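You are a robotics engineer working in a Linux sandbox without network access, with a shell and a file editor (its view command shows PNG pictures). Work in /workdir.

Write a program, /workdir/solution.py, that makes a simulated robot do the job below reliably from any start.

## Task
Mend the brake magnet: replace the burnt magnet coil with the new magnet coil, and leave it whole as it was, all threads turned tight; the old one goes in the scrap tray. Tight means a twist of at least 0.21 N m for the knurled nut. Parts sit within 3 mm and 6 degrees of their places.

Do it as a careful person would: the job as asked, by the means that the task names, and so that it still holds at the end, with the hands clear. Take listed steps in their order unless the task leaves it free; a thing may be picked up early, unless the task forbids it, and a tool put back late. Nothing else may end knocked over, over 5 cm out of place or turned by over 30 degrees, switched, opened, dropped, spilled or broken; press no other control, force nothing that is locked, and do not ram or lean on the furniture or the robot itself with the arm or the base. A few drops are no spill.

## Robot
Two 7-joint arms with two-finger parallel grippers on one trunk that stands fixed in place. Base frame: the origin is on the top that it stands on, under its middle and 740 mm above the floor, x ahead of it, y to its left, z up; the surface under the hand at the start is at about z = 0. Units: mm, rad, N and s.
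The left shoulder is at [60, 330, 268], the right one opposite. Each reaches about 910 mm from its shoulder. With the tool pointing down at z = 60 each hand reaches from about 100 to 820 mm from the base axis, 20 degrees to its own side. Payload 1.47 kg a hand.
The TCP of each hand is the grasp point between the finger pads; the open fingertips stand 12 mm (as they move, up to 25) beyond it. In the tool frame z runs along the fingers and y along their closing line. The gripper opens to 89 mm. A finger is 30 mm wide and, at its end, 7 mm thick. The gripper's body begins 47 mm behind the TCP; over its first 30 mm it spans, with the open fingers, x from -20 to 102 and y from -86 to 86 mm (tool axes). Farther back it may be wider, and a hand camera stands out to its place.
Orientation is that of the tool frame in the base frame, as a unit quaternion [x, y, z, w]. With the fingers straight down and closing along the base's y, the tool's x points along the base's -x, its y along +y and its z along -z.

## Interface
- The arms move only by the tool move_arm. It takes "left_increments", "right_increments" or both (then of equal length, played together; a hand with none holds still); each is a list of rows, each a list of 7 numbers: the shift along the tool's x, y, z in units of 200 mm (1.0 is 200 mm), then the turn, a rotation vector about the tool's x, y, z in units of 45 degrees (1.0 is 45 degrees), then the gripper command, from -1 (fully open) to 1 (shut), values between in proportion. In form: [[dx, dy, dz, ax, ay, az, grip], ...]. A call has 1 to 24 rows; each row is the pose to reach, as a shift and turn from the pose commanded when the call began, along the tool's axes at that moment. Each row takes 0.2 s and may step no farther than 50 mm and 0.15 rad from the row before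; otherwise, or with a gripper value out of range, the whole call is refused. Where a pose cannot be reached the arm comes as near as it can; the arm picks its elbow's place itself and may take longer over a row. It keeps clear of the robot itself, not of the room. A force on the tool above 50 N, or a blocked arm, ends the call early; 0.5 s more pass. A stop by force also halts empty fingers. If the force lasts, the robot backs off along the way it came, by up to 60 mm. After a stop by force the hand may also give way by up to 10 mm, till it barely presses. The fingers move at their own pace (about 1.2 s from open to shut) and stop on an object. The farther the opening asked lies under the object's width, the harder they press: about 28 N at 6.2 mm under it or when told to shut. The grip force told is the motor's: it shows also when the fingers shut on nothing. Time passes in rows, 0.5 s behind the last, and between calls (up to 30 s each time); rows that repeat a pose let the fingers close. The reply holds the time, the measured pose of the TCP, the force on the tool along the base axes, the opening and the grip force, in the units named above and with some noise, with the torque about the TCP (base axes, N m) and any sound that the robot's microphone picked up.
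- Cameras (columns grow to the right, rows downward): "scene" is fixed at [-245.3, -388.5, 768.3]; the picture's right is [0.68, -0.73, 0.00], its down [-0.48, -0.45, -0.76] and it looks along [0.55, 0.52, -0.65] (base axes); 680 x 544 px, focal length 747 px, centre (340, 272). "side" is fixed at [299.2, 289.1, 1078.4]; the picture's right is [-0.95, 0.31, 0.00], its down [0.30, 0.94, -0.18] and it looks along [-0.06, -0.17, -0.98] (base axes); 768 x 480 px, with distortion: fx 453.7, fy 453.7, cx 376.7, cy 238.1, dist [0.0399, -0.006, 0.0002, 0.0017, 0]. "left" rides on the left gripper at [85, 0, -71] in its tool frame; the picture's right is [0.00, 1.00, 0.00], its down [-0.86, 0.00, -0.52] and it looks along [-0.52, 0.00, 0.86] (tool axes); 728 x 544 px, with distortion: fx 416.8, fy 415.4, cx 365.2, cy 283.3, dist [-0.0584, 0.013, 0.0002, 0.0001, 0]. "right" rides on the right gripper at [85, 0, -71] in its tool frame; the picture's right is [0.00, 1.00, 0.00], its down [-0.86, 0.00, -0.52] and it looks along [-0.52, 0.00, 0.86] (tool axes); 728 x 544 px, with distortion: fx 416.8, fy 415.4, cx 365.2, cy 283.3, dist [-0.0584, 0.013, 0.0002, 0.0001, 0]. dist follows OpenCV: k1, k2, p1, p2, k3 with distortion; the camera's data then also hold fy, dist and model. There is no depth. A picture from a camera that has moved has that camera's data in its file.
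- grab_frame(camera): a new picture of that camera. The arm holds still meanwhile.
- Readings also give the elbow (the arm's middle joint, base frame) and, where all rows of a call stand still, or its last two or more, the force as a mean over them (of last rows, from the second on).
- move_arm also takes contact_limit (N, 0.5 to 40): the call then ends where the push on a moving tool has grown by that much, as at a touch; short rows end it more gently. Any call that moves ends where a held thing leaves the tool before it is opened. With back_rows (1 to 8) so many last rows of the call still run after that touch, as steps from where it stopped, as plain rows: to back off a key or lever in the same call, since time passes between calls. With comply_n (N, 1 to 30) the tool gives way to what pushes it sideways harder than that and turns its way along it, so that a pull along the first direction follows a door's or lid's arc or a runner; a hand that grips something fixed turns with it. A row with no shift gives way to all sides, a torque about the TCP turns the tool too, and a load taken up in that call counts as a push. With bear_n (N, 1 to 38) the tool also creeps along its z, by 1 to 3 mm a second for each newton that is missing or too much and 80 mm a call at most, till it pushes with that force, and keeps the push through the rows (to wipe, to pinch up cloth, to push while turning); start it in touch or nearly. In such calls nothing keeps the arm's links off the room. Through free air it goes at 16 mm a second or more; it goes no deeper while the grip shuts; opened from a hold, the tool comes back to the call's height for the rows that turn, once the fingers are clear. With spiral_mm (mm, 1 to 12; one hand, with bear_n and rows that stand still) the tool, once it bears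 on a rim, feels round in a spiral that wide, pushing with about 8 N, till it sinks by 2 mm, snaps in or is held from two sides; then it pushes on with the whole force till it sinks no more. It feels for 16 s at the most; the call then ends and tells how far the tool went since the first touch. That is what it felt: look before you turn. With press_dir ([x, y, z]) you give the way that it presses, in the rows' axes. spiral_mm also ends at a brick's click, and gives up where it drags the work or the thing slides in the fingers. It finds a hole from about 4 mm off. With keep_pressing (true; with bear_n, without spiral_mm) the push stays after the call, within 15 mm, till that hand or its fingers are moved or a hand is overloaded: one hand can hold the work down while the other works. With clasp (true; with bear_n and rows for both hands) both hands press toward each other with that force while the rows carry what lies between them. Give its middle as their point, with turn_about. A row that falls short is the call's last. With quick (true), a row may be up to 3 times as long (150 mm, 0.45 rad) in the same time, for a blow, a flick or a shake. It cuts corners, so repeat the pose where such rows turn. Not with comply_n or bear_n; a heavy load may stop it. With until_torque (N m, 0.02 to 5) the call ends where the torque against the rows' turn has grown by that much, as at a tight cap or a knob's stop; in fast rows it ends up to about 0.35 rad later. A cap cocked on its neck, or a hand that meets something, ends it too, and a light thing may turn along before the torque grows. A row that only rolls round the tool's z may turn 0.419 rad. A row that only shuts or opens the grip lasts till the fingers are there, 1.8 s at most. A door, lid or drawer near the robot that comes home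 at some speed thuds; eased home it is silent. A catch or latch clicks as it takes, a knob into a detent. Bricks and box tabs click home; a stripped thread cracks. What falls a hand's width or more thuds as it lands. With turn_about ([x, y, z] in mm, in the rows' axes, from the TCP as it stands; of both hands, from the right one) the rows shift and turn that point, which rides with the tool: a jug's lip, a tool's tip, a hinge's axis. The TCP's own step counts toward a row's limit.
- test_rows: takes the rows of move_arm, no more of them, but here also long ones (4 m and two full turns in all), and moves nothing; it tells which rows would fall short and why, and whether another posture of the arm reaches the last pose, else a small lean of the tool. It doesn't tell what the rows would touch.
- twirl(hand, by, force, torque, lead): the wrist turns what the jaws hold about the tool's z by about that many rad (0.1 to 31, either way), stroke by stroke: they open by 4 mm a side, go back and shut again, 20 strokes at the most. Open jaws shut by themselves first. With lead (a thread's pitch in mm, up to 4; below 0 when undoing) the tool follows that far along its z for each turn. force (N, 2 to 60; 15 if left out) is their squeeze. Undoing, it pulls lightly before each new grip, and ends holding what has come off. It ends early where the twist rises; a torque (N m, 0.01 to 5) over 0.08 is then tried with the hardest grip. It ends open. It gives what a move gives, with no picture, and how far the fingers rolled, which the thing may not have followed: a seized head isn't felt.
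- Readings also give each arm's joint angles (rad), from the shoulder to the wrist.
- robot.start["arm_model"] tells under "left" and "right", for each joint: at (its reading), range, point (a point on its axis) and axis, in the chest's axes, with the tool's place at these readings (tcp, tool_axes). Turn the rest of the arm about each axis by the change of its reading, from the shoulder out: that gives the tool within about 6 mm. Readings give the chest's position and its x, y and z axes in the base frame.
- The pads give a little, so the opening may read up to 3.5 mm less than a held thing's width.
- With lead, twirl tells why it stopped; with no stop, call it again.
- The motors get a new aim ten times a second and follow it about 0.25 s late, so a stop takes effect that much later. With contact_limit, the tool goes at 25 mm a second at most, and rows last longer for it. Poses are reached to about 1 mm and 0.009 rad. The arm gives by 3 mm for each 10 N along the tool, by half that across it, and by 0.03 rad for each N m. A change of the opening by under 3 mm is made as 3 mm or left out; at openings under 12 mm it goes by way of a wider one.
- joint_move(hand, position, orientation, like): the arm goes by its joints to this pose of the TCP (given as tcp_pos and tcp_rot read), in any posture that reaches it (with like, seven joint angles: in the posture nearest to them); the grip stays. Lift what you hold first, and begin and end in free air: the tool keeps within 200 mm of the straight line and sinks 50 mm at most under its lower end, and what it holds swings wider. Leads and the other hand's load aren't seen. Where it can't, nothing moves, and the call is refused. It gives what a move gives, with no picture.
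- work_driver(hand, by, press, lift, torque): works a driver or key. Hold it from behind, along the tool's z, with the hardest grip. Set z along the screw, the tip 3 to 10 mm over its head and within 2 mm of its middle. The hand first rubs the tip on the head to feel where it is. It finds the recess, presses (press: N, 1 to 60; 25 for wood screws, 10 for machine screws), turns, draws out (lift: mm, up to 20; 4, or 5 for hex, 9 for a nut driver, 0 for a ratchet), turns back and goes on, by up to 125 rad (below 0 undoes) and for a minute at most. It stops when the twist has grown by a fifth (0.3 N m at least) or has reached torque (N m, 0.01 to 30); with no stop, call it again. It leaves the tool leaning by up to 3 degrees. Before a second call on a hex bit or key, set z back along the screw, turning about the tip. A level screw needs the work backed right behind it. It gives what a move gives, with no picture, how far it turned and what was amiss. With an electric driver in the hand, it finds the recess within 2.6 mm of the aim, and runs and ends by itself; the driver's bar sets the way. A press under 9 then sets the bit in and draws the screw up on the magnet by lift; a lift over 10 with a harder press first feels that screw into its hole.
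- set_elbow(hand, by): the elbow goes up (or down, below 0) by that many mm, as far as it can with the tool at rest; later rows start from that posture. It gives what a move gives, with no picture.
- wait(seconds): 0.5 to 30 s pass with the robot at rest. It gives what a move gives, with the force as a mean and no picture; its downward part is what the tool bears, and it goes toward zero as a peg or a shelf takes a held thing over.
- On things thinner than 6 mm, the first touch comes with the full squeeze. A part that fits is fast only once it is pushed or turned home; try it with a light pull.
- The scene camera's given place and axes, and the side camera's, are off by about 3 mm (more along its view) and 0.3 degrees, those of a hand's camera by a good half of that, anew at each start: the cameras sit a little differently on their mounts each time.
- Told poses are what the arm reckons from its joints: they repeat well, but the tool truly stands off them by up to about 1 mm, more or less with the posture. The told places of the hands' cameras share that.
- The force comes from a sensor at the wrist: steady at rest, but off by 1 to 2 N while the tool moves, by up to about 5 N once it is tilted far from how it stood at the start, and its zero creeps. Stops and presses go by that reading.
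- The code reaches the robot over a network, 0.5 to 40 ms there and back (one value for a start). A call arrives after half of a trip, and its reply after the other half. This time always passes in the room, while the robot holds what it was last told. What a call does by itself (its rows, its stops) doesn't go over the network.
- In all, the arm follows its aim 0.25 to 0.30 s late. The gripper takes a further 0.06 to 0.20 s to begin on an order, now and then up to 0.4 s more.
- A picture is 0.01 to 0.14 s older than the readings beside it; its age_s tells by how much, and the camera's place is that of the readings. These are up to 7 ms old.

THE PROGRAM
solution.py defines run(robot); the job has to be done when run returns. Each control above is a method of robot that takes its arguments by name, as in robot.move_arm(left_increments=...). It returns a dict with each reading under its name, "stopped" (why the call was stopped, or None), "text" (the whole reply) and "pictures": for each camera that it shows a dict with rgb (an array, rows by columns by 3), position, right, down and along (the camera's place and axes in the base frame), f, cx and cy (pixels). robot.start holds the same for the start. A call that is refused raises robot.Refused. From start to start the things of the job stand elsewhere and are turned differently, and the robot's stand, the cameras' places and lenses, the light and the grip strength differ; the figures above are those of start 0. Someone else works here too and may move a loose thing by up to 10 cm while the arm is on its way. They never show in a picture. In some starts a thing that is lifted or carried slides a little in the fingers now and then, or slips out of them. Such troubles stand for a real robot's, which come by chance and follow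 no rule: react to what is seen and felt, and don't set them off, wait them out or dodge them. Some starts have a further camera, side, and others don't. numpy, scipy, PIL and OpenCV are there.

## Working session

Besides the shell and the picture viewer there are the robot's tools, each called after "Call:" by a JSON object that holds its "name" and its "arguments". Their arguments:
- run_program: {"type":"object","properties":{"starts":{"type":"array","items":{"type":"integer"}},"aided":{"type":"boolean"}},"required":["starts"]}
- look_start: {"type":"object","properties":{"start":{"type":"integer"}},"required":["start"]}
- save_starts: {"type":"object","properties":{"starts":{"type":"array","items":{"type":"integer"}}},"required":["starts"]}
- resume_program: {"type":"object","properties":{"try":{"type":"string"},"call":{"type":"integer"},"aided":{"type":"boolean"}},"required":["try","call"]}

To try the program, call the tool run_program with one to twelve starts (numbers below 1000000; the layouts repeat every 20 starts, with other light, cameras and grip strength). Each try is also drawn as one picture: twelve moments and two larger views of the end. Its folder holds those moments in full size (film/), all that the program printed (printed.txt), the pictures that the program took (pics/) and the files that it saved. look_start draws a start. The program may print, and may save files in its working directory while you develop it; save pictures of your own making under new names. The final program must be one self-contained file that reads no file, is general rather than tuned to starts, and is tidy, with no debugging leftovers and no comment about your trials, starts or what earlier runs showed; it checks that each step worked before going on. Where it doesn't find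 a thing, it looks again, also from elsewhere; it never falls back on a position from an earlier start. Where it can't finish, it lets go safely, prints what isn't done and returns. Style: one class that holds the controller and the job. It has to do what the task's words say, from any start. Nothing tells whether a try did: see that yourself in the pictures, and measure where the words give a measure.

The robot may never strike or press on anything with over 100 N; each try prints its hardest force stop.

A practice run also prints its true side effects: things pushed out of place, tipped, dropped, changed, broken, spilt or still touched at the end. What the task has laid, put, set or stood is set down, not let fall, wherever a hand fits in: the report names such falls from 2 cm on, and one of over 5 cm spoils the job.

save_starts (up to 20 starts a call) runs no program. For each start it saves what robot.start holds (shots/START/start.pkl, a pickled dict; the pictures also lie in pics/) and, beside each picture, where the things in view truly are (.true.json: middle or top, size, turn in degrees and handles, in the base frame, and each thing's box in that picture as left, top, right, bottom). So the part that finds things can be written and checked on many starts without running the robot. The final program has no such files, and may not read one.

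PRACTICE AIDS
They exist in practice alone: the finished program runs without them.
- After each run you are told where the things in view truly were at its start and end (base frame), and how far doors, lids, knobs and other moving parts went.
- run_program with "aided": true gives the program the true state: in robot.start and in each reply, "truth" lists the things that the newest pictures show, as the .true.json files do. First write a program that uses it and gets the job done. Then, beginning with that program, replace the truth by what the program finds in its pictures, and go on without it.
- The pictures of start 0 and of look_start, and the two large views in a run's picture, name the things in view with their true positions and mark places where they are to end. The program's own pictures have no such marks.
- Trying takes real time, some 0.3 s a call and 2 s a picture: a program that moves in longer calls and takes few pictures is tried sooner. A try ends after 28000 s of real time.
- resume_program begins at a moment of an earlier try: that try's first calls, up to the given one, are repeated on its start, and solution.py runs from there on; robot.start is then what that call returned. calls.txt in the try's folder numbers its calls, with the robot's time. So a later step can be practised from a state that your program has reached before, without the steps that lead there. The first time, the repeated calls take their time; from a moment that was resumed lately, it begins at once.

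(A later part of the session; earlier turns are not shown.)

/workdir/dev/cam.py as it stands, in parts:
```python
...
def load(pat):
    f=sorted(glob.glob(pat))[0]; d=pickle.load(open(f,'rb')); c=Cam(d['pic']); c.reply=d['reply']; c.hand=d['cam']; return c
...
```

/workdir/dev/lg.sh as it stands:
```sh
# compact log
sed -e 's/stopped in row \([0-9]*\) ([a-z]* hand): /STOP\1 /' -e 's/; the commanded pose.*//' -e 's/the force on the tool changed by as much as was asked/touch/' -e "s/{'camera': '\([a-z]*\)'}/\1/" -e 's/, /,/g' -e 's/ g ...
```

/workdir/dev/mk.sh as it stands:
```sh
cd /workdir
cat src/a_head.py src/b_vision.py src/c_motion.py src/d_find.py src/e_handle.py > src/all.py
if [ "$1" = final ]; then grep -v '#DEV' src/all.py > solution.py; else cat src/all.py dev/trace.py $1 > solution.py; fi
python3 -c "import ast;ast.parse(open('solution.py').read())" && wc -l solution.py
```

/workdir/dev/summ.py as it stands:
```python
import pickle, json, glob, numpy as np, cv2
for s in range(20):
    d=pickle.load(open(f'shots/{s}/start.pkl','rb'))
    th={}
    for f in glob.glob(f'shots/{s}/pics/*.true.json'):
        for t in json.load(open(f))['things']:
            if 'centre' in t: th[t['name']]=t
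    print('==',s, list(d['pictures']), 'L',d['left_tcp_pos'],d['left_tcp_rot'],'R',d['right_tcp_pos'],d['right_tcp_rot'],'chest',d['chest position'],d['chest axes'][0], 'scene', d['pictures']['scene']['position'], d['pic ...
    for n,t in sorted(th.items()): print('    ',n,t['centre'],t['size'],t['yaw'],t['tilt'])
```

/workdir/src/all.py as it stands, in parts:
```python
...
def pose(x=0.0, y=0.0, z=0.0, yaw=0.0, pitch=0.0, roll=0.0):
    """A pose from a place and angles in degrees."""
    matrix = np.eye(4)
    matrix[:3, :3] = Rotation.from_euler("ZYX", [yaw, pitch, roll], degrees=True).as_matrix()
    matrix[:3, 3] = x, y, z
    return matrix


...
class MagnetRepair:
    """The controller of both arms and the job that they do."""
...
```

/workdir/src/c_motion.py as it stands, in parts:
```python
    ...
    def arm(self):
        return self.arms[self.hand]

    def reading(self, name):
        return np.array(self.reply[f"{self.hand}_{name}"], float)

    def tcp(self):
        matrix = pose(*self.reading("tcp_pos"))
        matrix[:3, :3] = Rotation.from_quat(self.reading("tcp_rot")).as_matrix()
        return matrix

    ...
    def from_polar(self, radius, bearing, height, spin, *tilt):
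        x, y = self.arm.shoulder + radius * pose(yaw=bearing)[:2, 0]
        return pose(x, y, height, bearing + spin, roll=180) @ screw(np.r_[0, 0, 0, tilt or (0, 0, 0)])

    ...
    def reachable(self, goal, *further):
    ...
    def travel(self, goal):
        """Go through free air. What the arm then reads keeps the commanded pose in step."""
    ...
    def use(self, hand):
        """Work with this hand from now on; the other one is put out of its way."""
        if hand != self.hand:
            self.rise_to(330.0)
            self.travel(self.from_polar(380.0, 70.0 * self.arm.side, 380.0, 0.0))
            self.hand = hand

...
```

View /workdir/runs/014_start4/film.png

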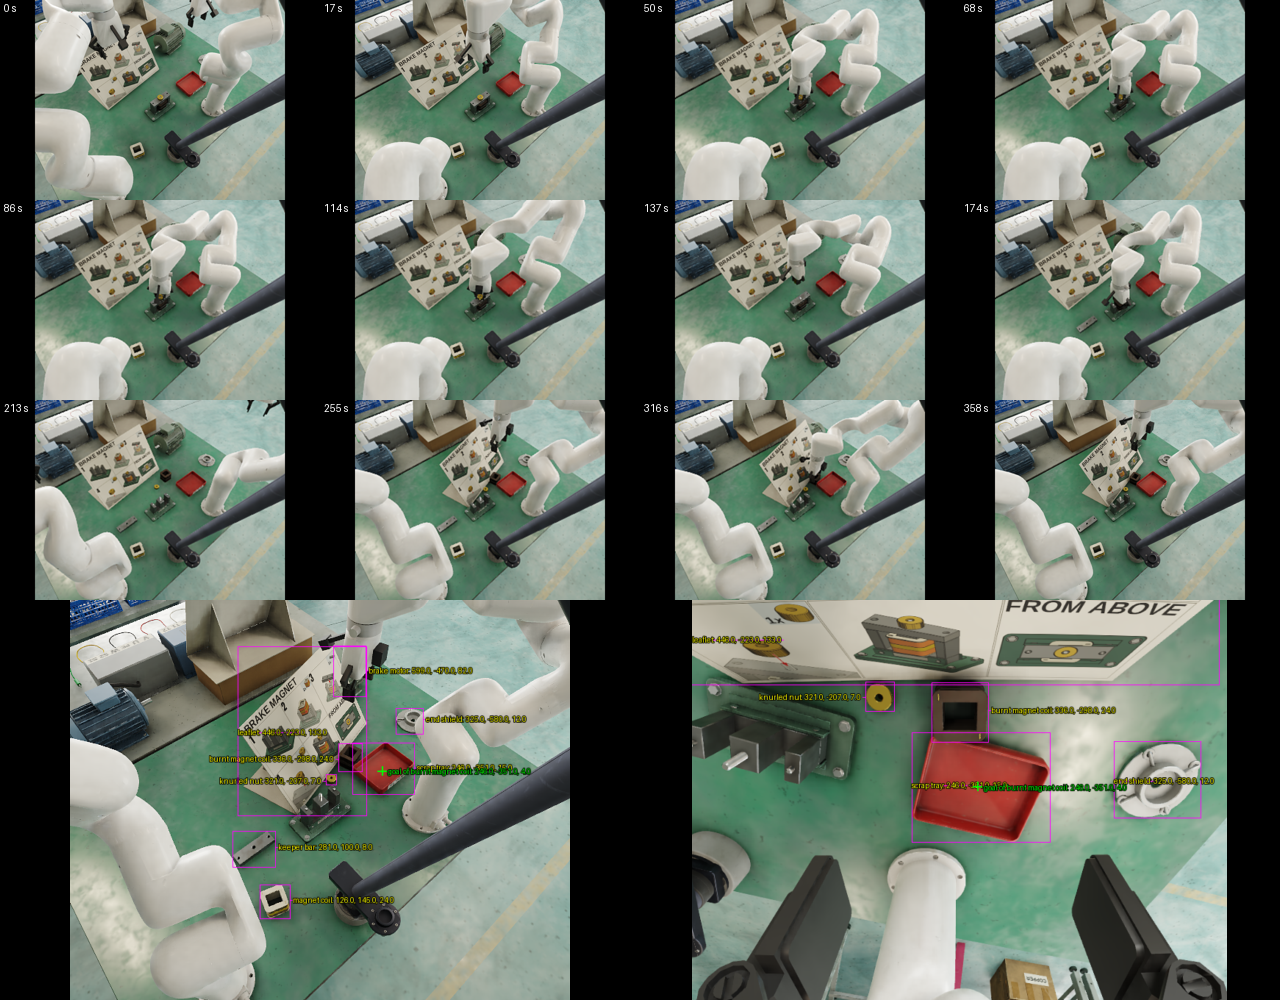

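```bash
cd /workdir && python3 dev/summ.py 2>/dev/null | cut -c1-200 | head -24; python3 - <<'E'
import json,glob
d=json.load(open(sorted(glob.glob('shots/2/**/*scene.true.json',recursive=True))[0]))
for t in (d if isinstance(d,list) else d['things'] if 'things' in d else d.values()): print(str(t)[:230])
E
sh dev/lg.sh runs/014_start4 170 | sed -n '100,130p'
```

```text
== 0 ['scene', 'right', 'left', 'side'] L [385.7, 255.6, 306.7] [0.0, 1.0, 0.0, 0.001] R [376.4, -108.5, 370.7] [0.0, 1.0, 0.0, 0.0] chest [0.1, 0.0, 268.1] [1.0, -0.0004, 0.0] scene [-245.3 -388.5  7
     brake motor [598.0, -270.0, 82.0] [253.0, 137.0, 163.0] -82.0 0
     burnt magnet coil [245.0, 100.0, 58.0] [54.0, 57.0, 48.0] -90.0 0
     keeper bar [245.0, 100.0, 94.0] [112.0, 34.0, 16.0] -90.0 0
     knurled nut [245.0, 100.0, 109.0] [29.0, 29.0, 14.0] -90.0 0
     leaflet [621.0, 258.0, 133.0] [420.0, 193.0, 265.0] -90.0 0
     magnet coil [334.0, 75.0, 24.0] [54.0, 57.0, 48.0] 144.0 0
     scrap tray [250.0, -150.0, 15.0] [150.0, 120.0, 30.0] -90.0 0
== 1 ['scene', 'right', 'left', 'side'] L [353.5, 167.7, 378.4] [0.001, 1.0, -0.001, 0.0] R [366.6, -138.5, 336.7] [0.001, 1.0, 0.0, 0.0] chest [0.1, 0.1, 267.9] [1.0, -0.0004, 0.0] scene [183.8 682.9
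     brake motor [598.0, -370.0, 82.0] [253.0, 137.0, 163.0] -82.0 0
     burnt magnet coil [245.0, 0.0, 58.0] [54.0, 57.0, 48.0] -90.0 0
     keeper bar [245.0, 0.0, 94.0] [112.0, 34.0, 16.0] -90.0 0
     knurled nut [245.0, 0.0, 109.0] [29.0, 29.0, 14.0] -90.0 0
     leaflet [573.0, 201.0, 133.0] [420.0, 193.0, 265.0] -106.0 0
     magnet coil [178.0, 240.0, 24.0] [54.0, 57.0, 48.0] -163.0 0
     scrap tray [250.0, -250.0, 15.0] [150.0, 120.0, 30.0] -90.0 0
== 2 ['scene', 'right', 'left', 'side'] L [327.1, 215.7, 385.8] [0.0, 1.0, 0.0, 0.0] R [381.0, -91.9, 383.5] [0.0, 1.0, 0.0, 0.001] chest [-0.0, -0.0, 267.9] [1.0, 0.0, 0.0] scene [-185.2 -395.9  854.
     brake motor [549.0, -320.0, 82.0] [253.0, 137.0, 163.0] -82.0 0
     burnt magnet coil [195.0, 50.0, 58.0] [54.0, 57.0, 48.0] -90.0 0
     keeper bar [195.0, 50.0, 94.0] [112.0, 34.0, 16.0] -90.0 0
     knurled nut [195.0, 50.0, 109.0] [29.0, 29.0, 14.0] -90.0 0
     leaflet [452.0, 187.0, 133.0] [420.0, 193.0, 265.0] -89.0 0
     magnet coil [184.0, 199.0, 24.0] [54.0, 57.0, 48.0] 171.0 0
     scrap tray [200.0, -200.0, 15.0] [150.0, 120.0, 30.0] -90.0 0
{'name': 'magnet coil', 'centre': [184.0, 199.0, 24.0], 'size': [54.0, 57.0, 48.0], 'yaw': 171.0, 'tilt': 0, 'foot_top_z': [0.0, 48.0], 'box': [208, 266, 253, 316]}
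{'name': 'keeper bar', 'centre': [195.0, 50.0, 94.0], 'size': [112.0, 34.0, 16.0], 'yaw': -90.0, 'tilt': 0, 'foot_top_z': [86.0, 102.0], 'box': [261, 281, 330, 339]}
{'name': 'knurled nut', 'centre': [195.0, 50.0, 109.0], 'size': [29.0, 29.0, 14.0], 'yaw': -90.0, 'tilt': 0, 'foot_top_z': [102.0, 116.0], 'box': [284, 293, 305, 313]}
{'name': 'burnt magnet coil', 'centre': [195.0, 50.0, 58.0], 'size': [54.0, 57.0, 48.0], 'yaw': -90.0, 'tilt': 0, 'foot_top_z': [34.0, 82.0], 'box': [272, 301, 318, 351]}
{'name': 'scrap tray', 'top': [200.0, -200.0, 4.0], 'size': [144.0, 114.0], 'yaw': -90.0}
{'name': 'leaflet', 'centre': [452.0, 187.0, 133.0], 'size': [420.0, 193.0, 265.0], 'yaw': -89.0, 'tilt': 0, 'foot_top_z': [0.0, 265.0], 'box': [231, 44, 474, 308]}
{'name': 'scrap tray', 'centre': [200.0, -200.0, 15.0], 'size': [150.0, 120.0, 30.0], 'yaw': -90.0, 'tilt': 0, 'foot_top_z': [0.0, 30.0], 'box': [359, 375, 452, 437]}
{'name': 'brake motor', 'centre': [549.0, -320.0, 82.0], 'size': [253.0, 137.0, 163.0], 'yaw': -82.0, 'tilt': 0, 'foot_top_z': [0.0, 163.0], 'box': [587, 245, 676, 272]}
  .96 174s r slide<pick<scrap_old_coil n19 p=[244.5,-99.0,75.8] yaw=90.0 F=[0.4,-0.1,-0.1] Tz=0.01 w=72.8
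  .97 176s r jaws<pick<scrap_old_coil n1 p=[244.6,-99.0,75.8] yaw=90.0 F=[0.6,0.0,0.5] Tz=0.0 w=56.8
  .98 178s r slide<pick<scrap_old_coil n7 p=[244.1,-99.8,169.9] yaw=90.0 F=[0.5,-0.1,-3.9] Tz=0.0 w=56.8
  .100 182s r travel<look_at<find_tray<scrap_old_coil n12 p=[221.1,-366.0,184.6] yaw=33.8 F=[0.3,0.0,-3.4] Tz=0.01 w=56.8
  .101 pic12 right picture<look_at<find_tray<scrap_old_coil
  .102 test reachable<fits_at<scrap_old_coil right hand would fall short: row 2 (row 2: the arm would meet the robot's body; short by 78.0 mm and 0.0 rad; another posture
  .103 test reachable<fits_at<scrap_old_coil right hand would fall short: row 3 (row 3: the arm would meet the robot's body; short by 86.0 mm and 0.0 rad; another posture
  .104 test reachable<fits_at<scrap_old_coil right hand would fall short: row 2 (row 2: the arm would meet the robot's body; short by 49.0 mm and 0.0 rad; another posture
  .105 test reachable<fits_at<scrap_old_coil right hand would fall short: row 3 (row 3: the arm would meet the robot's body; short by 87.0 mm and 0.0 rad; another posture
  .106 test reachable<fits_at<scrap_old_coil right hand would fall short: row 3 (row 3: the arm would meet the robot's body; short by 82.0 mm and 0.0 rad; another posture
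  .107 test reachable<fits_at<scrap_old_coil right hand would fall short: row 5 (row 5: the arm would meet the robot's body; short by 40.0 mm and 0.0 rad; another posture
  .108 test reachable<fits_at<scrap_old_coil right hand would fall short: row 3 (row 3: the arm would meet the robot's body; short by 87.0 mm and 0.0 rad; another posture
  .109 test reachable<fits_at<scrap_old_coil right hand would fall short: row 3 (row 3: the arm would meet the robot's body; short by 77.0 mm and 0.0 rad; another posture
  .110 test reachable<fits_at<scrap_old_coil right hand would fall short: row 5 (row 5: the arm would meet the robot's body; short by 42.0 mm and 0.0 rad; another posture
  .112 188s r travel<set_down<park<scrap_old_coil n20 p=[389.1,-269.4,144.6] yaw=180.0 F=[-0.4,0.1,-3.4] Tz=0.02 w=56.8
  .113 188s r travel<set_down<park<scrap_old_coil n2 p=[389.9,-269.7,95.3] yaw=180.0 F=[0.4,0.0,-3.3] Tz=0.0 w=56.8
  .114 pic13 right picture<regauge<set_down<park<scrap_old_coil
   regauge burnt coil [ 1.5   0.28 -0.01 -0.   -0.   -0.  ] 0.66
  .115 190s r travel<set_down<park<scrap_old_coil n1 p=[391.5,-270.0,95.4] yaw=180.0 F=[0.2,0.0,-3.5] Tz=0.0 w=56.8
  .116 192s r slide<lower<set_down<park<scrap_old_coil n9 p=[391.3,-270.1,51.0] yaw=180.0 F=[0.2,0.1,-3.6] Tz=0.01 w=56.8
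  .117 194s r slide<lower<set_down<park<scrap_old_coil n12 p=[390.8,-269.9,41.6] yaw=180.1 F=[-0.2,-0.2,-2.9] Tz=0.02 w=56.8 STOP7 touch
  .118 195s r jaws<let_go<set_down<park<scrap_old_coil n1 p=[390.9,-269.9,41.6] yaw=180.1 F=[0.3,0.1,-0.1] Tz=0.0 w=70.8
  .119 197s r slide<let_go<set_down<park<scrap_old_coil n6 p=[391.2,-269.9,170.4] yaw=180.1 F=[0.3,-0.2,0.2] Tz=-0.02 w=70.8
  .120 200s r slide<rise_to<use<choose_grip<pick n9 p=[391.9,-269.3,330.2] yaw=180.1 F=[0.4,-0.1,0.1] Tz=0.01 w=70.8
  .121 204s r travel<use<choose_grip<pick<scrap_old_coil n20 p=[339.9,-563.2,361.4] yaw=23.9 F=[0.5,0.0,0.1] Tz=0.01 w=70.8
  .122 207s r travel<use<choose_grip<pick<scrap_old_coil n12 p=[191.1,-686.7,381.3] yaw=-70.0 F=[0.4,0.0,-0.1] Tz=0.0 w=70.8
  .123 test reachable<choose_grip<pick<scrap_old_coil left hand would fall short: row 8,9,10,11,12 (row 8: joint 7 at its end (1 is at the shoulder); short by 21.0 mm and
  .125 208s l jaws<pick<scrap_old_coil n1 p=[189.7,687.0,379.9] yaw=70.0 F=[-0.3,0.4,-0.1] Tz=0.01 w=70.0
  .126 213s l travel<pick<scrap_old_coil n20 p=[596.0,355.3,271.8] yaw=-12.0 F=[-0.2,0.5,-0.2] Tz=0.0 w=70.0
  .127 217s l travel<pick<scrap_old_coil n19 p=[533.5,-121.7,221.5] yaw=-71.8 F=[4.5,-0.2,3.1] Tz=0.19 w=70.0 STOP17 the force on the tool passed its limit at 50 N (the r
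trying again: the hand met something
```

```bash
cd /workdir && for s in 1 3; do sh dev/lg.sh runs/014_start$s 200 | grep -B4 -A8 'slipped'; echo; done; sh dev/lg.sh runs/014_start2 170 | grep -B7 -A9 'did not close'
```

```text
  .178 318s r slide<pick<fetch<bring_over_stud<start_nut n24 p=[368.6,-9.6,51.4] yaw=104.8 F=[0.4,-0.1,0.2] Tz=0.01 w=44.9
  .179 320s r slide<pick<fetch<bring_over_stud<start_nut n5 p=[368.5,-9.6,26.9] yaw=104.8 F=[0.4,-0.2,-0.1] Tz=0.01 w=44.9
  .180 321s r jaws<pick<fetch<bring_over_stud<start_nut n1 p=[368.4,-9.6,26.8] yaw=104.8 F=[0.2,-0.2,0.1] Tz=0.01 w=29.0
  .181 324s r slide<pick<fetch<bring_over_stud<start_nut n11 p=[368.0,-9.5,136.9] yaw=104.8 F=[0.6,-0.1,-0.1] Tz=0.01 w=0.0 STOP9 the held thing left the tool
trying again: the knurled nut slipped out of the fingers
  .182 325s r jaws<stand_clear n1 p=[368.0,-9.5,136.9] yaw=104.8 F=[0.6,-0.2,0.0] Tz=0.01 w=13.9
  .183 326s r slide<rise_to<stand_clear n2 p=[368.5,-9.8,170.2] yaw=104.8 F=[0.6,-0.1,-0.2] Tz=0.01 w=13.9
looking for the knurled nut
  .185 327s r travel<look_at<search<pick<fetch n3 p=[367.5,-9.6,290.0] yaw=104.8 F=[0.4,0.3,-0.1] Tz=0.01 w=13.9
  .186 pic26 right picture<look_at<search<pick<fetch
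  .188 329s r jaws<pick<fetch<bring_over_stud<start_nut n1 p=[367.7,-9.6,290.0] yaw=104.8 F=[0.5,-0.2,-0.2] Tz=0.0 w=44.9
  .189 330s r travel<pick<fetch<bring_over_stud<start_nut n3 p=[366.9,-9.9,169.6] yaw=88.9 F=[0.3,-0.5,-0.7] Tz=0.02 w=44.9
  .190 pic27 right picture<pick<fetch<bring_over_stud<start_nut

  .74 157s r thread_holds<unscrew_nut n3 p=[246.2,150.6,141.2] yaw=147.6 F=[0.2,0.3,-0.7] Tz=0.01 w=28.8
   pull -0.1 -0.7 4.299999999999983
  .75 159s r slide<unscrew_nut n3 p=[246.3,150.4,169.7] yaw=147.6 F=[0.2,0.3,-0.8] Tz=0.01 w=28.8
  .77 161s r travel<set_down<park<put_aside<unscrew_nut n11 p=[355.2,82.2,169.1] yaw=97.3 F=[-0.2,0.2,0.1] Tz=0.02 w=0.0 heard: thud STOP8 the held thing left the tool
trying again: the knurled nut slipped out of the fingers
  .78 162s r jaws<stand_clear n1 p=[355.4,82.0,169.0] yaw=97.3 F=[0.0,0.3,0.1] Tz=0.01 w=13.9
  .79 163s r slide<rise_to<stand_clear n1 p=[355.1,82.1,170.0] yaw=97.3 F=[0.0,0.1,0.1] Tz=0.01 w=13.9
looking for the knurled nut
  .81 164s r travel<look_at<search<pick<put_aside n3 p=[355.2,81.8,289.4] yaw=97.4 F=[0.0,0.1,-0.4] Tz=0.01 w=13.9
  .82 pic13 right picture<look_at<search<pick<put_aside
  .84 166s r jaws<pick<put_aside<unscrew_nut n1 p=[355.2,81.7,290.1] yaw=97.4 F=[0.5,0.2,0.0] Tz=0.01 w=44.9
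  .85 167s r travel<pick<put_aside<unscrew_nut n6 p=[337.6,59.4,170.5] yaw=57.1 F=[0.1,0.2,0.0] Tz=0.01 w=44.9
  .86 pic14 right picture<pick<put_aside<unscrew_nut
--
  .191 339s r slide<pick<fetch<bring_over_stud<start_nut n5 p=[369.2,60.6,26.7] yaw=0.0 F=[0.7,0.6,-0.1] Tz=0.02 w=44.9
  .192 341s r jaws<pick<fetch<bring_over_stud<start_nut n1 p=[369.2,60.5,26.8] yaw=0.0 F=[0.4,1.1,0.4] Tz=0.03 w=28.8
  .193 344s r slide<pick<fetch<bring_over_stud<start_nut n11 p=[368.5,60.6,170.3] yaw=0.1 F=[0.6,0.8,-0.5] Tz=0.02 w=28.8
  .194 346s r travel<bring_over_stud<start_nut<screw_nut_on n19 p=[306.4,113.4,169.9] yaw=79.6 F=[0.6,0.7,0.1] Tz=0.02 w=0.0 heard: thud STOP11 the held thing left the tool
trying again: the knurled nut slipped out of the fingers
  .195 347s r jaws<stand_clear n1 p=[306.4,113.2,169.7] yaw=79.6 F=[0.6,0.6,-0.1] Tz=0.02 w=13.9
  .196 348s r slide<rise_to<stand_clear n1 p=[306.4,113.2,169.7] yaw=79.6 F=[0.6,0.4,0.1] Tz=0.02 w=13.9
looking for the knurled nut
  .198 349s r travel<look_at<search<pick<fetch n3 p=[306.3,112.8,290.3] yaw=79.6 F=[0.6,0.6,0.1] Tz=0.02 w=13.9
  .199 pic28 right picture<look_at<search<pick<fetch
  .201 351s r jaws<pick<fetch<bring_over_stud<start_nut n1 p=[306.3,112.8,290.6] yaw=79.6 F=[0.7,0.7,-0.1] Tz=0.02 w=44.9
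  .202 354s r travel<pick<fetch<bring_over_stud<start_nut n11 p=[322.0,101.5,169.6] yaw=-3.1 F=[0.7,0.7,0.1] Tz=0.02 w=44.9
  .203 pic29 right picture<pick<fetch<bring_over_stud<start_nut

  .175 pic23 right picture<pick<fetch<bring_over_stud<put_on
  .176 336s r travel<pick<fetch<bring_over_stud<put_on n1 p=[389.8,-169.7,169.5] yaw=90.2 F=[0.0,-0.2,-0.1] Tz=0.0 w=49.7
  .177 341s r slide<pick<fetch<bring_over_stud<put_on n24 p=[390.0,-169.1,51.0] yaw=90.2 F=[0.0,0.0,0.1] Tz=-0.02 w=49.7
  .178 342s r slide<pick<fetch<bring_over_stud<put_on n5 p=[389.9,-169.2,26.0] yaw=90.2 F=[0.0,-0.2,0.0] Tz=-0.01 w=49.7
  .179 344s r jaws<pick<fetch<bring_over_stud<put_on n1 p=[389.8,-169.2,25.9] yaw=90.2 F=[-0.1,0.0,0.0] Tz=-0.01 w=0.0
  .180 346s r jaws<pick<fetch<bring_over_stud<put_on n1 p=[389.8,-169.2,25.9] yaw=90.2 F=[0.1,-0.2,0.0] Tz=-0.01 w=49.9
  .181 348s r slide<back_away<pick<fetch<bring_over_stud n8 p=[389.7,-168.9,170.2] yaw=90.2 F=[-0.2,0.0,0.0] Tz=-0.02 w=49.9
trying again: the fingers did not close on the keeper bar
  .182 349s r jaws<stand_clear n1 p=[389.7,-168.9,170.2] yaw=90.2 F=[0.1,-0.1,0.0] Tz=-0.02 w=64.1
  .183 350s r slide<rise_to<stand_clear n1 p=[389.7,-168.9,170.2] yaw=90.2 F=[-0.1,-0.2,0.0] Tz=-0.02 w=64.1
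looking for the keeper bar
  .185 351s r travel<look_at<search<pick<fetch n3 p=[390.0,-169.1,289.6] yaw=90.0 F=[0.0,-0.3,-0.4] Tz=-0.02 w=64.1
  .186 pic24 right picture<look_at<search<pick<fetch
  .188 354s r jaws<pick<fetch<bring_over_stud<put_on n1 p=[390.1,-168.9,289.8] yaw=90.0 F=[0.0,-0.2,0.0] Tz=-0.03 w=49.9
  .189 356s r travel<pick<fetch<bring_over_stud<put_on n4 p=[362.5,-249.7,169.4] yaw=90.2 F=[0.0,-0.2,-0.1] Tz=-0.01 w=49.9
  .190 pic25 right picture<pick<fetch<bring_over_stud<put_on
  .191 357s r travel<pick<fetch<bring_over_stud<put_on n1 p=[362.7,-249.4,169.8] yaw=90.2 F=[0.0,-0.3,0.0] Tz=-0.02 w=49.9
```

```bash
cd /workdir && python3 - <<'E'
import json,glob,numpy as np,os
for s in range(20):
    T={}
    for f in glob.glob(f'shots/{s}/**/*.true.json',recursive=True):
        d=json.load(open(f))
        for t in (d if isinstance(d,list) else d['things']):
            if 'centre' in t: T[t['name']]=t
    g=lambda n:(np.array(T[n]['centre'][:2]).astype(int),int(T[n]['yaw'])) if n in T else (np.zeros(2,int),0)
    m,t,c,l=g('knurled nut'),g('scrap tray'),g('magnet coil'),g('leaflet')
    R=np.array([60,-330]);L=np.array([60,330]);n=np.linalg.norm
    print(s,'mag',m[0],'rR %d'%n(m[0]-R),'tray',t[0],'rR %d rL %d'%(n(t[0]-R),n(t[0]-L)),'coil',c[0],c[1],'rR %d rL %d'%(n(c[0]-R),n(c[0]-L)),'leaf',l[0],l[1],'side' if glob.glob(f'shots/{s}/**/*side.true.json',recursive=True) else '')
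E
grep -h 'test reach' runs/014_start4/printed.txt | cut -c40-300 | head -3
for s in 1 2 3; do sh dev/lg.sh runs/014_start$s 150 | grep 'feel_in\|lower<put_on\|lower<start_nut\|lower<.*put_on' | grep -v set_down | sed 's/slide<lower<//'; echo; done
```

```text
0 mag [245 100] rR 468 tray [ 250 -150] rR 261 rL 516 coil [334  75] 144 rR 488 rL 374 leaf [621 258] -90 side
1 mag [245   0] rR 378 tray [ 250 -250] rR 206 rL 610 coil [178 240] -163 rR 582 rL 148 leaf [573 201] -106 side
2 mag [195  50] rR 403 tray [ 200 -200] rR 191 rL 548 coil [184 199] 171 rR 543 rL 180 leaf [452 187] -89 side
3 mag [245 150] rR 514 tray [ 250 -100] rR 298 rL 470 coil [158 170] 29 rR 509 rL 187 leaf [490 330] -86 side
4 mag [ 245 -100] rR 295 tray [ 250 -350] rR 191 rL 706 coil [126 145] 163 rR 479 rL 196 leaf [543 -67] -83 side
5 mag [145 100] rR 438 tray [0 0] rR 335 rL 335 coil [198 236] -90 rR 582 rL 166 leaf [528  92] -91 side
6 mag [245 100] rR 468 tray [ 250 -150] rR 261 rL 516 coil [189 278] -72 rR 621 rL 139 leaf [548 178] -94 side
7 mag [195  50] rR 403 tray [ 200 -200] rR 191 rL 548 coil [285 183] -139 rR 560 rL 268 leaf [495 166] -88 side
8 mag [145  50] rR 389 tray [0 0] rR 335 rL 335 coil [246  46] -81 rR 419 rL 339 leaf [464 219] -85 side
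9 mag [245 100] rR 468 tray [ 250 -150] rR 261 rL 516 coil [391 114] 79 rR 553 rL 395 leaf [609 169] -77 side
10 mag [245   0] rR 378 tray [ 250 -250] rR 206 rL 610 coil [273 303] 6 rR 667 rL 214 leaf [497   5] -88 side
11 mag [145  50] rR 389 tray [0 0] rR 335 rL 335 coil [137 220] -67 rR 555 rL 134 leaf [399  69] -111 side
12 mag [195 150] rR 498 tray [ 200 -100] rR 269 rL 452 coil [266 342] 102 rR 702 rL 206 leaf [533 319] -87 side
13 mag [245   0] rR 378 tray [ 250 -250] rR 206 rL 610 coil [354  64] -156 rR 491 rL 396 leaf [542  35] -90 side
14 mag [245 -50] rR 335 tray [ 250 -300] rR 192 rL 658 coil [348  69] -1 rR 492 rL 388 leaf [558 125] -76 side
15 mag [195 100] rR 450 tray [0 0] rR 335 rL 335 coil [ 67 153] 102 rR 483 rL 177 leaf [488 318] -102 side
16 mag [195 100] rR 450 tray [0 0] rR 335 rL 335 coil [178 279] 155 rR 620 rL 128 leaf [527 249] -76 side
17 mag [245 100] rR 468 tray [ 250 -150] rR 261 rL 516 coil [347 132] 16 rR 543 rL 348 leaf [577 175] -72 side
18 mag [245   0] rR 378 tray [ 250 -250] rR 206 rL 610 coil [ 90 199] -25 rR 529 rL 134 leaf [591   9] -86 side
19 mag [195  50] rR 403 tray [ 200 -200] rR 191 rL 548 coil [154 216] -178 rR 554 rL 147 leaf [453 235] -72 side
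ing right hand would fall short: row 5, 6, 7, 8, 9, 10 (row 5: the arm would meet the robot's body; short by 20.0 mm and 2.112 rad; another posture of the arm reaches the last pose)
ing right hand would fall short: row 5, 6, 7, 8, 9, 10 (row 5: joint 7 at its end (1 is at the shoulder); short by 31.0 mm and 2.286 rad; another posture of the arm reaches the last pose)
ing right hand would fall short: row 5, 6, 7 (row 5: joint 7 at its end (1 is at the shoulder); short by 57.0 mm and 2.758 rad; another posture of the arm reaches the last pose)
  .149 262s r put_on n22 p=[245.1,-0.7,75.4] yaw=89.9 F=[0.3,-0.2,-3.2] Tz=0.01 w=56.8 STOP22 touch
  .165 285s r put_on n13 p=[245.5,0.6,140.0] yaw=89.8 F=[0.2,0.0,-4.8] Tz=0.01 w=34.0 STOP4 touch
  .166 286s r put_on n11 p=[245.5,0.7,140.3] yaw=89.8 F=[0.4,0.0,-4.5] Tz=0.01 w=34.0 STOP2 touch
  .167 304s r feel_in<put_on n3 p=[245.3,-0.5,111.4] yaw=88.9 F=[4.0,-1.5,9.5] Tz=0.81 w=34.0 the right tool went since the first touch: [-0.3,-1.1,-0
  .168 305s r put_on n1 p=[245.4,-0.5,111.4] yaw=88.9 F=[3.9,-1.6,10.0] Tz=0.56 w=34.0
  .199 347s r start_nut<screw_nut_on n6 p=[244.3,0.2,140.0] yaw=139.7 F=[1.1,-0.6,-0.1] Tz=0.01 w=29.0 STOP6 touch
  .200 348s r start_nut<screw_nut_on n2 p=[244.6,0.1,139.8] yaw=139.7 F=[1.1,-0.7,0.1] Tz=0.01 w=29.0 STOP2 touch
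  .201 365s r feel_in<start_nut<screw_nut_on n3 p=[245.3,-0.6,135.0] yaw=136.9 F=[4.2,2.8,3.3] Tz=-0.01 w=28.7 the right tool went since the first tou

  .162 303s r put_on n21 p=[195.5,50.9,132.3] yaw=90.2 F=[0.0,-0.2,-3.6] Tz=-0.01 w=56.9 STOP4 touch
  .163 307s r put_on n20 p=[195.0,50.1,91.7] yaw=90.2 F=[0.1,-1.2,-3.3] Tz=-0.03 w=56.9 STOP15 touch
  .164 308s r put_on n6 p=[195.2,50.2,89.6] yaw=90.1 F=[-0.1,-0.8,-3.4] Tz=-0.01 w=56.9 STOP3 touch
  .165 309s r put_on n6 p=[194.9,50.2,89.4] yaw=90.1 F=[-0.1,-0.4,-3.3] Tz=-0.02 w=56.9 STOP2 touch
  .166 327s r feel_in<put_on n3 p=[194.6,49.0,81.5] yaw=89.5 F=[2.2,-3.7,11.7] Tz=0.06 w=56.9 the right tool went since the first touch: [-0.7,-1.2,-0
  .167 328s r put_on n2 p=[194.5,49.5,81.1] yaw=89.7 F=[-0.3,0.1,-3.5] Tz=-0.01 w=56.9 STOP2 touch
  .199 375s r put_on n13 p=[195.4,48.8,112.5] yaw=90.0 F=[-0.6,-0.8,-1.9] Tz=0.0 w=34.1 STOP13 touch
  .215 397s r start_nut<screw_nut_on n6 p=[194.3,50.8,141.7] yaw=149.2 F=[0.1,-0.2,0.4] Tz=-0.01 w=29.3 STOP6 touch
  .216 398s r start_nut<screw_nut_on n3 p=[194.3,50.1,141.8] yaw=149.2 F=[-0.3,-0.6,0.8] Tz=-0.01 w=29.3 STOP3 touch
  .217 402s r feel_in<start_nut<screw_nut_on n3 p=[196.6,48.8,136.3] yaw=149.1 F=[0.7,0.3,0.5] Tz=-0.02 w=29.3 the right tool went since the first tou

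  .164 297s r put_on n21 p=[245.8,150.5,82.1] yaw=89.8 F=[-0.2,2.8,-4.4] Tz=0.02 w=56.9 STOP19 touch
  .165 298s r put_on n5 p=[245.9,150.4,75.2] yaw=89.9 F=[0.0,1.6,-2.1] Tz=0.02 w=56.9 STOP5 touch
  .181 324s r put_on n13 p=[245.8,150.3,111.8] yaw=89.8 F=[0.6,1.0,-3.8] Tz=0.02 w=34.0 STOP13 touch
  .212 373s r start_nut<screw_nut_on n6 p=[246.6,150.2,143.1] yaw=147.9 F=[2.4,-0.7,-1.5] Tz=0.02 w=28.8 STOP6 touch
  .213 374s r start_nut<screw_nut_on n2 p=[246.5,150.3,141.9] yaw=147.9 F=[2.4,-2.1,0.5] Tz=0.03 w=28.8
```

```bash
cd /workdir && cat > dev/x_env.py <<'E'

def run(robot):
    m = MagnetRepair(robot)
    m.hand = 'left'; m.use('right')
    for b in (-8, 25, 60):
        m.travel(m.from_polar(300, b, 330, 0))
        m.travel(m.from_polar(260, b, 200, 0))
        print('bearing', b, 'q', m.reading('joint angles'), m.reading('elbow'))
        for spin in (-135, -90, -45, 0, 45, 90, 135):
            out = []
            for r in (170, 185, 200, 215, 230, 245):
                g = m.from_polar(r, b, 45, spin)
                out.append(r if m.reachable(pose(z=125) @ g, g) else 0)
            print('  spin', spin, out)
E
sh dev/mk.sh dev/x_env.py
```

```text
1050 solution.py
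```

Call:
{"name": "run_program", "arguments": {"starts": [8]}}

```text
start 8: the program ran to its end; ended at 24 s after 135 calls; force stops 0; side effects: none; picture: runs/015_start8/film.png
truly, at the start (base frame, mm): magnet coil middle [246.0, 46.0, 24.0], turned -81.0 degrees; keeper bar middle [145.0, 50.0, 94.0], turned -90.0 degrees; knurled nut middle [145.0, 50.0, 109.0], turned -90.0 degrees; burnt magnet coil middle [145.0, 50.0, 58.0], turned -90.0 degrees; scrap tray top [150.0, -200.0, 4.0], turned -90.0 degrees; brake motor middle [499.0, -320.0, 82.0], turned -82.0 degrees; leaflet middle [464.0, 219.0, 133.0], turned -85.0 degrees; hook-up chart middle [796.0, -190.0, 183.0], turned 90.0 degrees
truly, at the end (base frame, mm): magnet coil middle [246.0, 46.0, 24.0], turned -81.0 degrees; keeper bar middle [145.0, 50.0, 94.0], turned -90.0 degrees; knurled nut middle [145.0, 50.0, 109.0], turned -90.0 degrees; burnt magnet coil middle [145.0, 50.0, 58.0], turned -90.0 degrees; scrap tray top [150.0, -200.0, 4.0], turned -90.0 degrees; scrap tray middle [150.0, -200.0, 15.0], turned -90.0 degrees; end shield middle [225.0, -430.0, 12.0], turned 4.0 degrees; brake motor middle [499.0, -320.0, 82.0], turned -82.0 degrees; leaflet middle [464.0, 219.0, 133.0], turned -85.0 degrees
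bearing -8 q [ 0.4   -0.831 -0.473  2.726 -0.367  1.213  0.34 ] [-101.1 -423.9  500.1]
  spin -135 [0, 185, 200, 215, 230, 245]
  spin -90 [170, 185, 200, 215, 230, 245]
  spin -45 [170, 185, 200, 215, 230, 245]
  spin 0 [170, 185, 200, 215, 230, 245]
  spin 45 [170, 185, 200, 215, 230, 245]
  spin 90 [170, 185, 200, 215, 230, 245]
  spin 135 [170, 185, 200, 215, 230, 245]
bearing 25 q [ 0.731 -0.771 -0.26   2.742 -0.201  1.161  0.192] [ -56.2 -451.9  514. ]
  spin -135 [0, 185, 200, 215, 230, 245]
  spin -90 [170, 185, 200, 215, 230, 245]
  spin -45 [170, 185, 200, 215, 230, 245]
  spin 0 [170, 185, 200, 215, 230, 245]
  spin 45 [170, 185, 200, 215, 230, 245]
  spin 90 [170, 185, 200, 215, 230, 245]
  spin 135 [170, 185, 200, 215, 230, 245]
bearing 60 q [ 1.084 -0.74  -0.033  2.742 -0.024  1.143  0.026] [ -12.9 -471.   520. ]
  spin -135 [0, 185, 200, 215, 230, 245]
  spin -90 [0, 185, 200, 215, 230, 245]
  spin -45 [170, 185, 200, 215, 230, 245]
  spin 0 [170, 185, 200, 215, 230, 245]
  spin 45 [170, 185, 200, 215, 230, 245]
  spin 90 [170, 185, 200, 215, 230, 245]
  spin 135 [170, 185, 200, 215, 230, 245]
```

```bash
cd /workdir && sed -n '98,103p' runs/014_start4/calls.txt | cut -c1-120; cat > dev/x_env.py <<'E'

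def run(robot):
    m = MagnetRepair(robot)
    m.hand = 'right'
    m.arm.opening = 0
    def show(t):
        print(t, 'q', m.reading('joint angles'), m.reading('elbow'), m.reading('tcp_pos'))
        for spin in (-90, 0, 90):
            out = []
            for r in (170, 185, 200, 215, 230, 245):
                g = m.from_polar(r, -6, 45, spin)
                out.append(r if m.reachable(pose(z=125) @ g, g) else 0)
            print('  spin', spin, out)
    show('as is')
    m.reply = robot.set_elbow(hand='right', by=150); m.arm.aim = m.tcp(); print(m.reply['text'][-200:])
    show('elbow up')
    m.travel(m.from_polar(300, -6, 185, 0))
    show('out')
    m.reply = robot.set_elbow(hand='right', by=150); m.arm.aim = m.tcp()
    show('elbow up')
    for j in robot.start['arm_model']['right']['range']: print(j)
E
sh dev/mk.sh dev/x_env.py
```

```text
98 177.9 s move_arm
99 178.0 s test_rows
100 181.8 s move_arm
101 181.8 s grab_frame
102 182.3 s test_rows
103 182.4 s test_rows
1057 solution.py
```

Call:
{"name": "resume_program", "arguments": {"try": "014_start4", "call": 100}}

```text
start 4: the program ran to its end; ended at 188 s after 75 calls; force stops 0; side effects: brake burnt is still touched; picture: runs/016_start4/film.png
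truly, at the start (base frame, mm): magnet coil middle [126.0, 145.0, 24.0], turned 163.0 degrees; keeper bar middle [245.0, -100.0, 94.0], turned -90.0 degrees; knurled nut middle [245.0, -100.0, 109.0], turned -90.0 degrees; burnt magnet coil middle [245.0, -100.0, 58.0], turned -90.0 degrees; scrap tray top [250.0, -350.0, 4.0], turned -90.0 degrees; brake motor middle [599.0, -470.0, 82.0], turned -82.0 degrees; end shield middle [325.0, -580.0, 12.0], turned 4.0 degrees; leaflet middle [543.0, -67.0, 133.0], turned -83.0 degrees; scrap tray middle [250.0, -350.0, 15.0], turned -90.0 degrees
truly, at the end (base frame, mm): magnet coil middle [126.0, 145.0, 24.0], turned 163.0 degrees; keeper bar middle [281.0, 100.0, 8.0], turned -90.0 degrees; knurled nut middle [371.0, -179.0, 7.0], turned 27.0 degrees; burnt magnet coil middle [358.0, -361.0, 166.0], turned 174.0 degrees; scrap tray top [250.0, -350.0, 4.0], turned -90.0 degrees; scrap tray middle [250.0, -350.0, 15.0], turned -90.0 degrees; end shield middle [325.0, -580.0, 12.0], turned 4.0 degrees; brake motor middle [599.0, -470.0, 82.0], turned -82.0 degrees; leaflet middle [543.0, -67.0, 133.0], turned -83.0 degrees
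as is q [-2.515  1.518  2.534  2.927 -0.611  1.693 -0.086] [-157.9 -524.8  325.8] [ 221.1 -365.9  184.7]
  spin -90 [0, 0, 0, 215, 230, 245]
  spin 0 [0, 0, 0, 0, 0, 245]
  spin 90 [0, 0, 0, 0, 0, 245]

right_elbow: [-202.9, -392.8, 393.1]
right hand out of reach, approached as far as the arm can: row 1
chest position: [0.1, 0.0, 268.0]
chest axes: [[1.0, 0.0, 0.0], [0.0, 1.0, 0.0], [0.0, 0.0, 1.0]]
elbow up q [-2.967  1.306  2.819  2.971 -0.312  1.468 -0.471] [-202.9 -392.8  393.1] [ 221.5 -365.9  184.4]
  spin -90 [0, 0, 0, 215, 230, 245]
  spin 0 [0, 0, 0, 215, 230, 245]
  spin 90 [0, 0, 0, 0, 0, 245]
out q [-2.552  0.679  2.499  2.651 -0.433  1.105  0.374] [ -47.9 -440.2  522.1] [ 358.9 -361.6  184.2]
  spin -90 [0, 0, 0, 215, 230, 245]
  spin 0 [0, 0, 0, 0, 230, 245]
  spin 90 [0, 0, 0, 0, 0, 245]
elbow up q [-2.822  0.592  2.744  2.665 -0.253  1.045  0.218] [ -50.  -388.1  538.1] [ 358.8 -361.4  184.4]
  spin -90 [0, 0, 0, 215, 230, 245]
  spin 0 [0, 0, 0, 215, 230, 245]
  spin 90 [0, 0, 0, 0, 0, 245]
[-3.05433, 3.05433]
[-2.02458, 2.05949]
[-3.05433, 3.05433]
[-0.05236, 3.15905]
[-3.05433, 3.05433]
[-1.65806, 3.10669]
[-3.05433, 3.05433]
```

```bash
cd /workdir && python3 - <<'E'
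import pickle,numpy as np
np.set_printoptions(precision=2,suppress=True,linewidth=200)
for s in range(20):
    d=pickle.load(open(f'shots/{s}/start.pkl','rb'))
    print(s,np.array(d['left_joint angles']),np.array(d['right_joint angles']),np.array(d['left_tcp_pos']).round(),np.array(d['right_tcp_pos']).round())
a=d['arm_model']['right']
for k in a: print(k,np.array(a[k]))
print(d['arm_model']['left']['range'])
E
```

```text
0 [ 1.4  -0.84 -0.8   2.24 -0.57  1.57 -2.34] [ 0.98 -0.32 -0.3   1.94 -0.09  1.51 -2.44] [386. 256. 307.] [ 376. -108.  371.]
1 [ 1.08 -0.52 -0.41  2.05 -0.2   1.58 -2.42] [ 1.04 -0.43 -0.38  2.11 -0.16  1.44 -2.43] [354. 168. 378.] [ 367. -138.  337.]
2 [ 1.1  -0.7  -0.43  2.12 -0.27  1.67 -2.4 ] [ 0.83 -0.25 -0.16  1.85 -0.04  1.54 -2.47] [327. 216. 386.] [381. -92. 384.]
3 [-0.51 -0.3   0.09  2.09  0.03  1.35  2.71] [ 0.45  0.13  0.24  1.6  -0.03  1.41 -2.44] [419. 485. 317.] [463.  -7. 326.]
4 [ 0.72 -0.05  0.03  1.62  0.    1.58 -2.39] [-1.05 -0.51  0.49  2.19  0.24  1.41  2.5 ] [391.  18. 397.] [ 382. -471.  320.]
5 [ 1.02 -0.87 -0.54  2.15 -0.41  1.77 -2.57] [ 0.45  0.15  0.24  1.41 -0.04  1.59 -2.45] [333. 321. 382.] [462. -14. 388.]
6 [-1.15 -0.49  0.61  1.99  0.27  1.57  2.54] [ 0.65 -0.15  0.07  2.    0.01  1.28 -2.44] [405. 443. 373.] [389. -44. 296.]
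7 [ 0.67 -0.34 -0.27  2.17 -0.09  1.3  -2.7 ] [ 1.44 -0.42 -0.86  2.07 -0.33  1.37 -2.44] [419. 196. 298.] [ 430. -169.  304.]
8 [ 0.67 -0.33 -0.07  1.92 -0.02  1.56 -2.53] [ 1.85 -0.49 -1.48  1.59 -0.49  1.59 -2.77] [372. 124. 388.] [ 549. -330.  357.]
9 [ 1.12 -0.77 -0.66  2.29 -0.44  1.51 -2.5 ] [ 0.79 -0.25 -0.12  1.99 -0.03  1.4  -2.46] [373. 275. 312.] [383. -85. 337.]
10 [ 1.06 -0.43 -0.39  2.03 -0.16  1.52 -2.43] [ 1.   -0.46 -0.35  2.05 -0.16  1.53 -2.45] [366. 141. 365.] [ 361. -153.  369.]
11 [ 1.68 -1.09 -0.74  2.05 -0.69  1.94 -2.15] [ 1.95 -0.72 -1.34  1.51 -0.71  1.76 -2.63] [369. 281. 373.] [ 550. -330.  372.]
12 [-0.97 -0.31  0.29  1.83  0.09  1.61  2.45] [ 0.89 -0.06  0.08  1.68  0.01  1.52 -2.17] [374. 547. 405.] [317.  46. 377.]
13 [ 0.84 -0.27 -0.18  1.86 -0.05  1.55 -2.47] [ 1.32 -0.69 -0.76  2.19 -0.46  1.5  -2.42] [379. 100. 386.] [ 396. -238.  315.]
14 [ 0.42  0.09  0.23  1.56 -0.02  1.5  -2.48] [ 1.27 -0.8  -0.7   2.17 -0.48  1.64 -2.43] [462.  29. 360.] [ 375. -272.  344.]
15 [ 0.83 -0.6  -0.54  2.23 -0.29  1.45 -2.74] [ 0.47  0.1   0.19  1.54 -0.02  1.5  -2.48] [392. 295. 320.] [462. -25. 360.]
16 [-1.99 -0.95  0.85  1.85  0.71  1.93  2.03] [ 0.59  0.2   0.15  1.47 -0.03  1.47 -2.4 ] [399. 461. 395.] [462.  22. 340.]
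17 [ 1.12 -0.81 -0.66  2.31 -0.46  1.53 -2.5 ] [ 0.97 -0.35 -0.3   2.01 -0.1   1.47 -2.44] [366. 283. 309.] [ 373. -118.  357.]
18 [ 1.08 -0.5  -0.41  2.14 -0.19  1.47 -2.42] [ 1.07 -0.46 -0.41  2.16 -0.18  1.41 -2.41] [359. 155. 343.] [ 365. -143.  324.]
19 [ 1.43 -0.9  -0.74  2.15 -0.57  1.71 -2.33] [ 1.02 -0.38 -0.34  1.96 -0.13  1.54 -2.44] [375. 270. 348.] [ 370. -129.  380.]
at [ 1.02 -0.38 -0.34  1.96 -0.12  1.54 -2.44]
range [[-3.05  3.05]
 [-2.02  2.06]
 [-3.05  3.05]
 [-0.05  3.16]
 [-3.05  3.05]
 [-1.66  3.11]
 [-3.05  3.05]]
point [[  60.  -330.     0. ]
 [  60.  -330.     0. ]
 [   2.7 -422.7  272. ]
 [  41.9 -393.   290.4]
 [ 311.5 -178.5  358.4]
 [ 311.5 -178.5  358.4]
 [ 369.7 -129.5  261.5]]
axis [[ 0.    0.    1.  ]
 [-0.85  0.53  0.  ]
 [-0.2  -0.32  0.93]
 [-0.64  0.76  0.13]
 [ 0.76  0.64 -0.03]
 [-0.64  0.76  0.  ]
 [ 0.    0.   -1.  ]]
slides [False False False False False False False]
tcp [ 369.7 -129.3  111.7]
tool_axes [[-1.  0. -0.]
 [ 0.  1.  0.]
 [ 0.  0. -1.]]
[[-3.05433, 3.05433], [-2.02458, 2.05949], [-3.05433, 3.05433], [-0.05236, 3.15905], [-3.05433, 3.05433], [-1.65806, 3.10669], [-3.05433, 3.05433]]
```

```bash
cd /workdir && ls runs/014_start1/pics | head -70 | tr '\n' ' '; grep -n ' pic' runs/014_start1/printed.txt | cut -c1-110 | sed "s/{'camera': //" | head -32; cat runs/014_start1/pics/$(ls runs/014_start1/pics | grep json | sed -n 12p)
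```

```text
000_left.json 000_left.png 000_right.json 000_right.png 000_scene.json 000_scene.png 000_side.json 000_side.png 007_right.json 007_right.png 010_right.json 010_right.png 014_right.json 014_right.png 017_right.json 017_right.png 021_right.json 021_right.png 022_scene.json 022_scene.png 023_side.json 023_side.png 027_right.json 027_right.png 030_right.json 030_right.png 033_right.json 033_right.png 035_right.json 035_right.png 037_right.json 037_right.png 095_right.json 095_right.png 112_right.json 112_right.png 130_right.json 130_right.png 133_right.json 133_right.png 148_right.json 148_right.png 157_right.json 157_right.png 167_right.json 167_right.png 175_right.json 175_right.png 181_right.json 181_right.png 185_right.json 185_right.png 193_right.json 193_right.png 202_right.json 202_right.png 207_right.json 207_right.png 218_right.json 218_right.png 222_right.json 222_right.png 230_right.json 230_right.png 244_right.json 244_right.png 288_right.json 288_right.png 5:  .6 pic1 'right'} picture<survey<find_everything
7:  .9 pic2 'right'} picture<survey<find_everything
9:  .12 pic3 'right'} picture<survey<find_everything
11:  .15 pic4 'right'} picture<survey<find_everything
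13:  .18 pic5 'right'} picture<survey<find_everything
14:  .19 pic6 'scene'} picture<survey<find_everything
15:  .20 pic7 'side'} picture<survey<find_everything
17:  .23 pic8 'right'} picture<look_at<gauge_magnet<find_everything
19:  .26 pic9 'right'} picture<gauge_magnet<find_everything
21:  .28 pic10 'right'} picture<gauge_magnet<find_everything
23:  .30 pic11 'right'} picture<gauge_magnet<find_everything
26:  .32 pic12 'right'} picture<nut_rise<unscrew_nut
76:  .76 pic13 'right'} picture<regauge<set_down<park<put_aside
91:  .91 pic14 'right'} picture<regauge<set_down<park<put_aside
106:  .106 pic15 'right'} picture<look_at<find_tray<scrap_old_coil
108:  .109 pic16 'right'} picture<regauge<set_down<scrap_old_coil
123:  .123 pic17 'right'} picture<pick<fetch<bring_over_stud<put_on
130:  .131 pic18 'right'} picture<regauge<set_down<park<fetch
139:  .140 pic19 'right'} picture<pick<fetch<bring_over_stud<put_on
146:  .147 pic20 'right'} picture<regauge<bring_over_stud<put_on
152:  .152 pic21 'right'} picture<is_home<put_on
157:  .156 pic22 'right'} picture<pick<fetch<bring_over_stud<put_on
164:  .163 pic23 'right'} picture<regauge<bring_over_stud<put_on
173:  .171 pic24 'right'} picture<is_home<put_on
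179:  .176 pic25 'right'} picture<pick<fetch<bring_over_stud<start_nut
190:  .186 pic26 'right'} picture<look_at<search<pick<fetch
193:  .190 pic27 'right'} picture<pick<fetch<bring_over_stud<start_nut
200:  .197 pic28 'right'} picture<regauge<bring_over_stud<start_nut<screw_nut_on
216:  .210 pic29 'right'} picture<nut_rise<screw_nut_on
257:  .250 pic30 'right'} picture<is_home<screw_nut_on
{"position": [224.7, 83.6, 301.3], "right": [0.9688, 0.2477, -0.0036], "down": [0.2136, -0.8277, 0.5189], "along": [0.1256, -0.5035, -0.8548], "f": 416.8, "cx": 365.2, "cy": 283.3, "fy": 415.4, "dist": [-0.0584, 0.013, 0.0002, 0.0001, 0], "model": "radial", "age_s": 0.016}
```

```bash
cd /workdir && P=runs/014_start1/pics; python3 - <<'E'
import cv2,numpy as np
P='/workdir/runs/014_start1/pics/'
ims=[cv2.imread(P+f'{n}_right.png') for n in ('030','033','193','202','222','244')]
cv2.imwrite('/workdir/view/m.png',np.vstack([np.hstack([i[:450,64:664] for i in ims[k:k+3]]) for k in (0,3)]))
E
```

```text
(no output)
```

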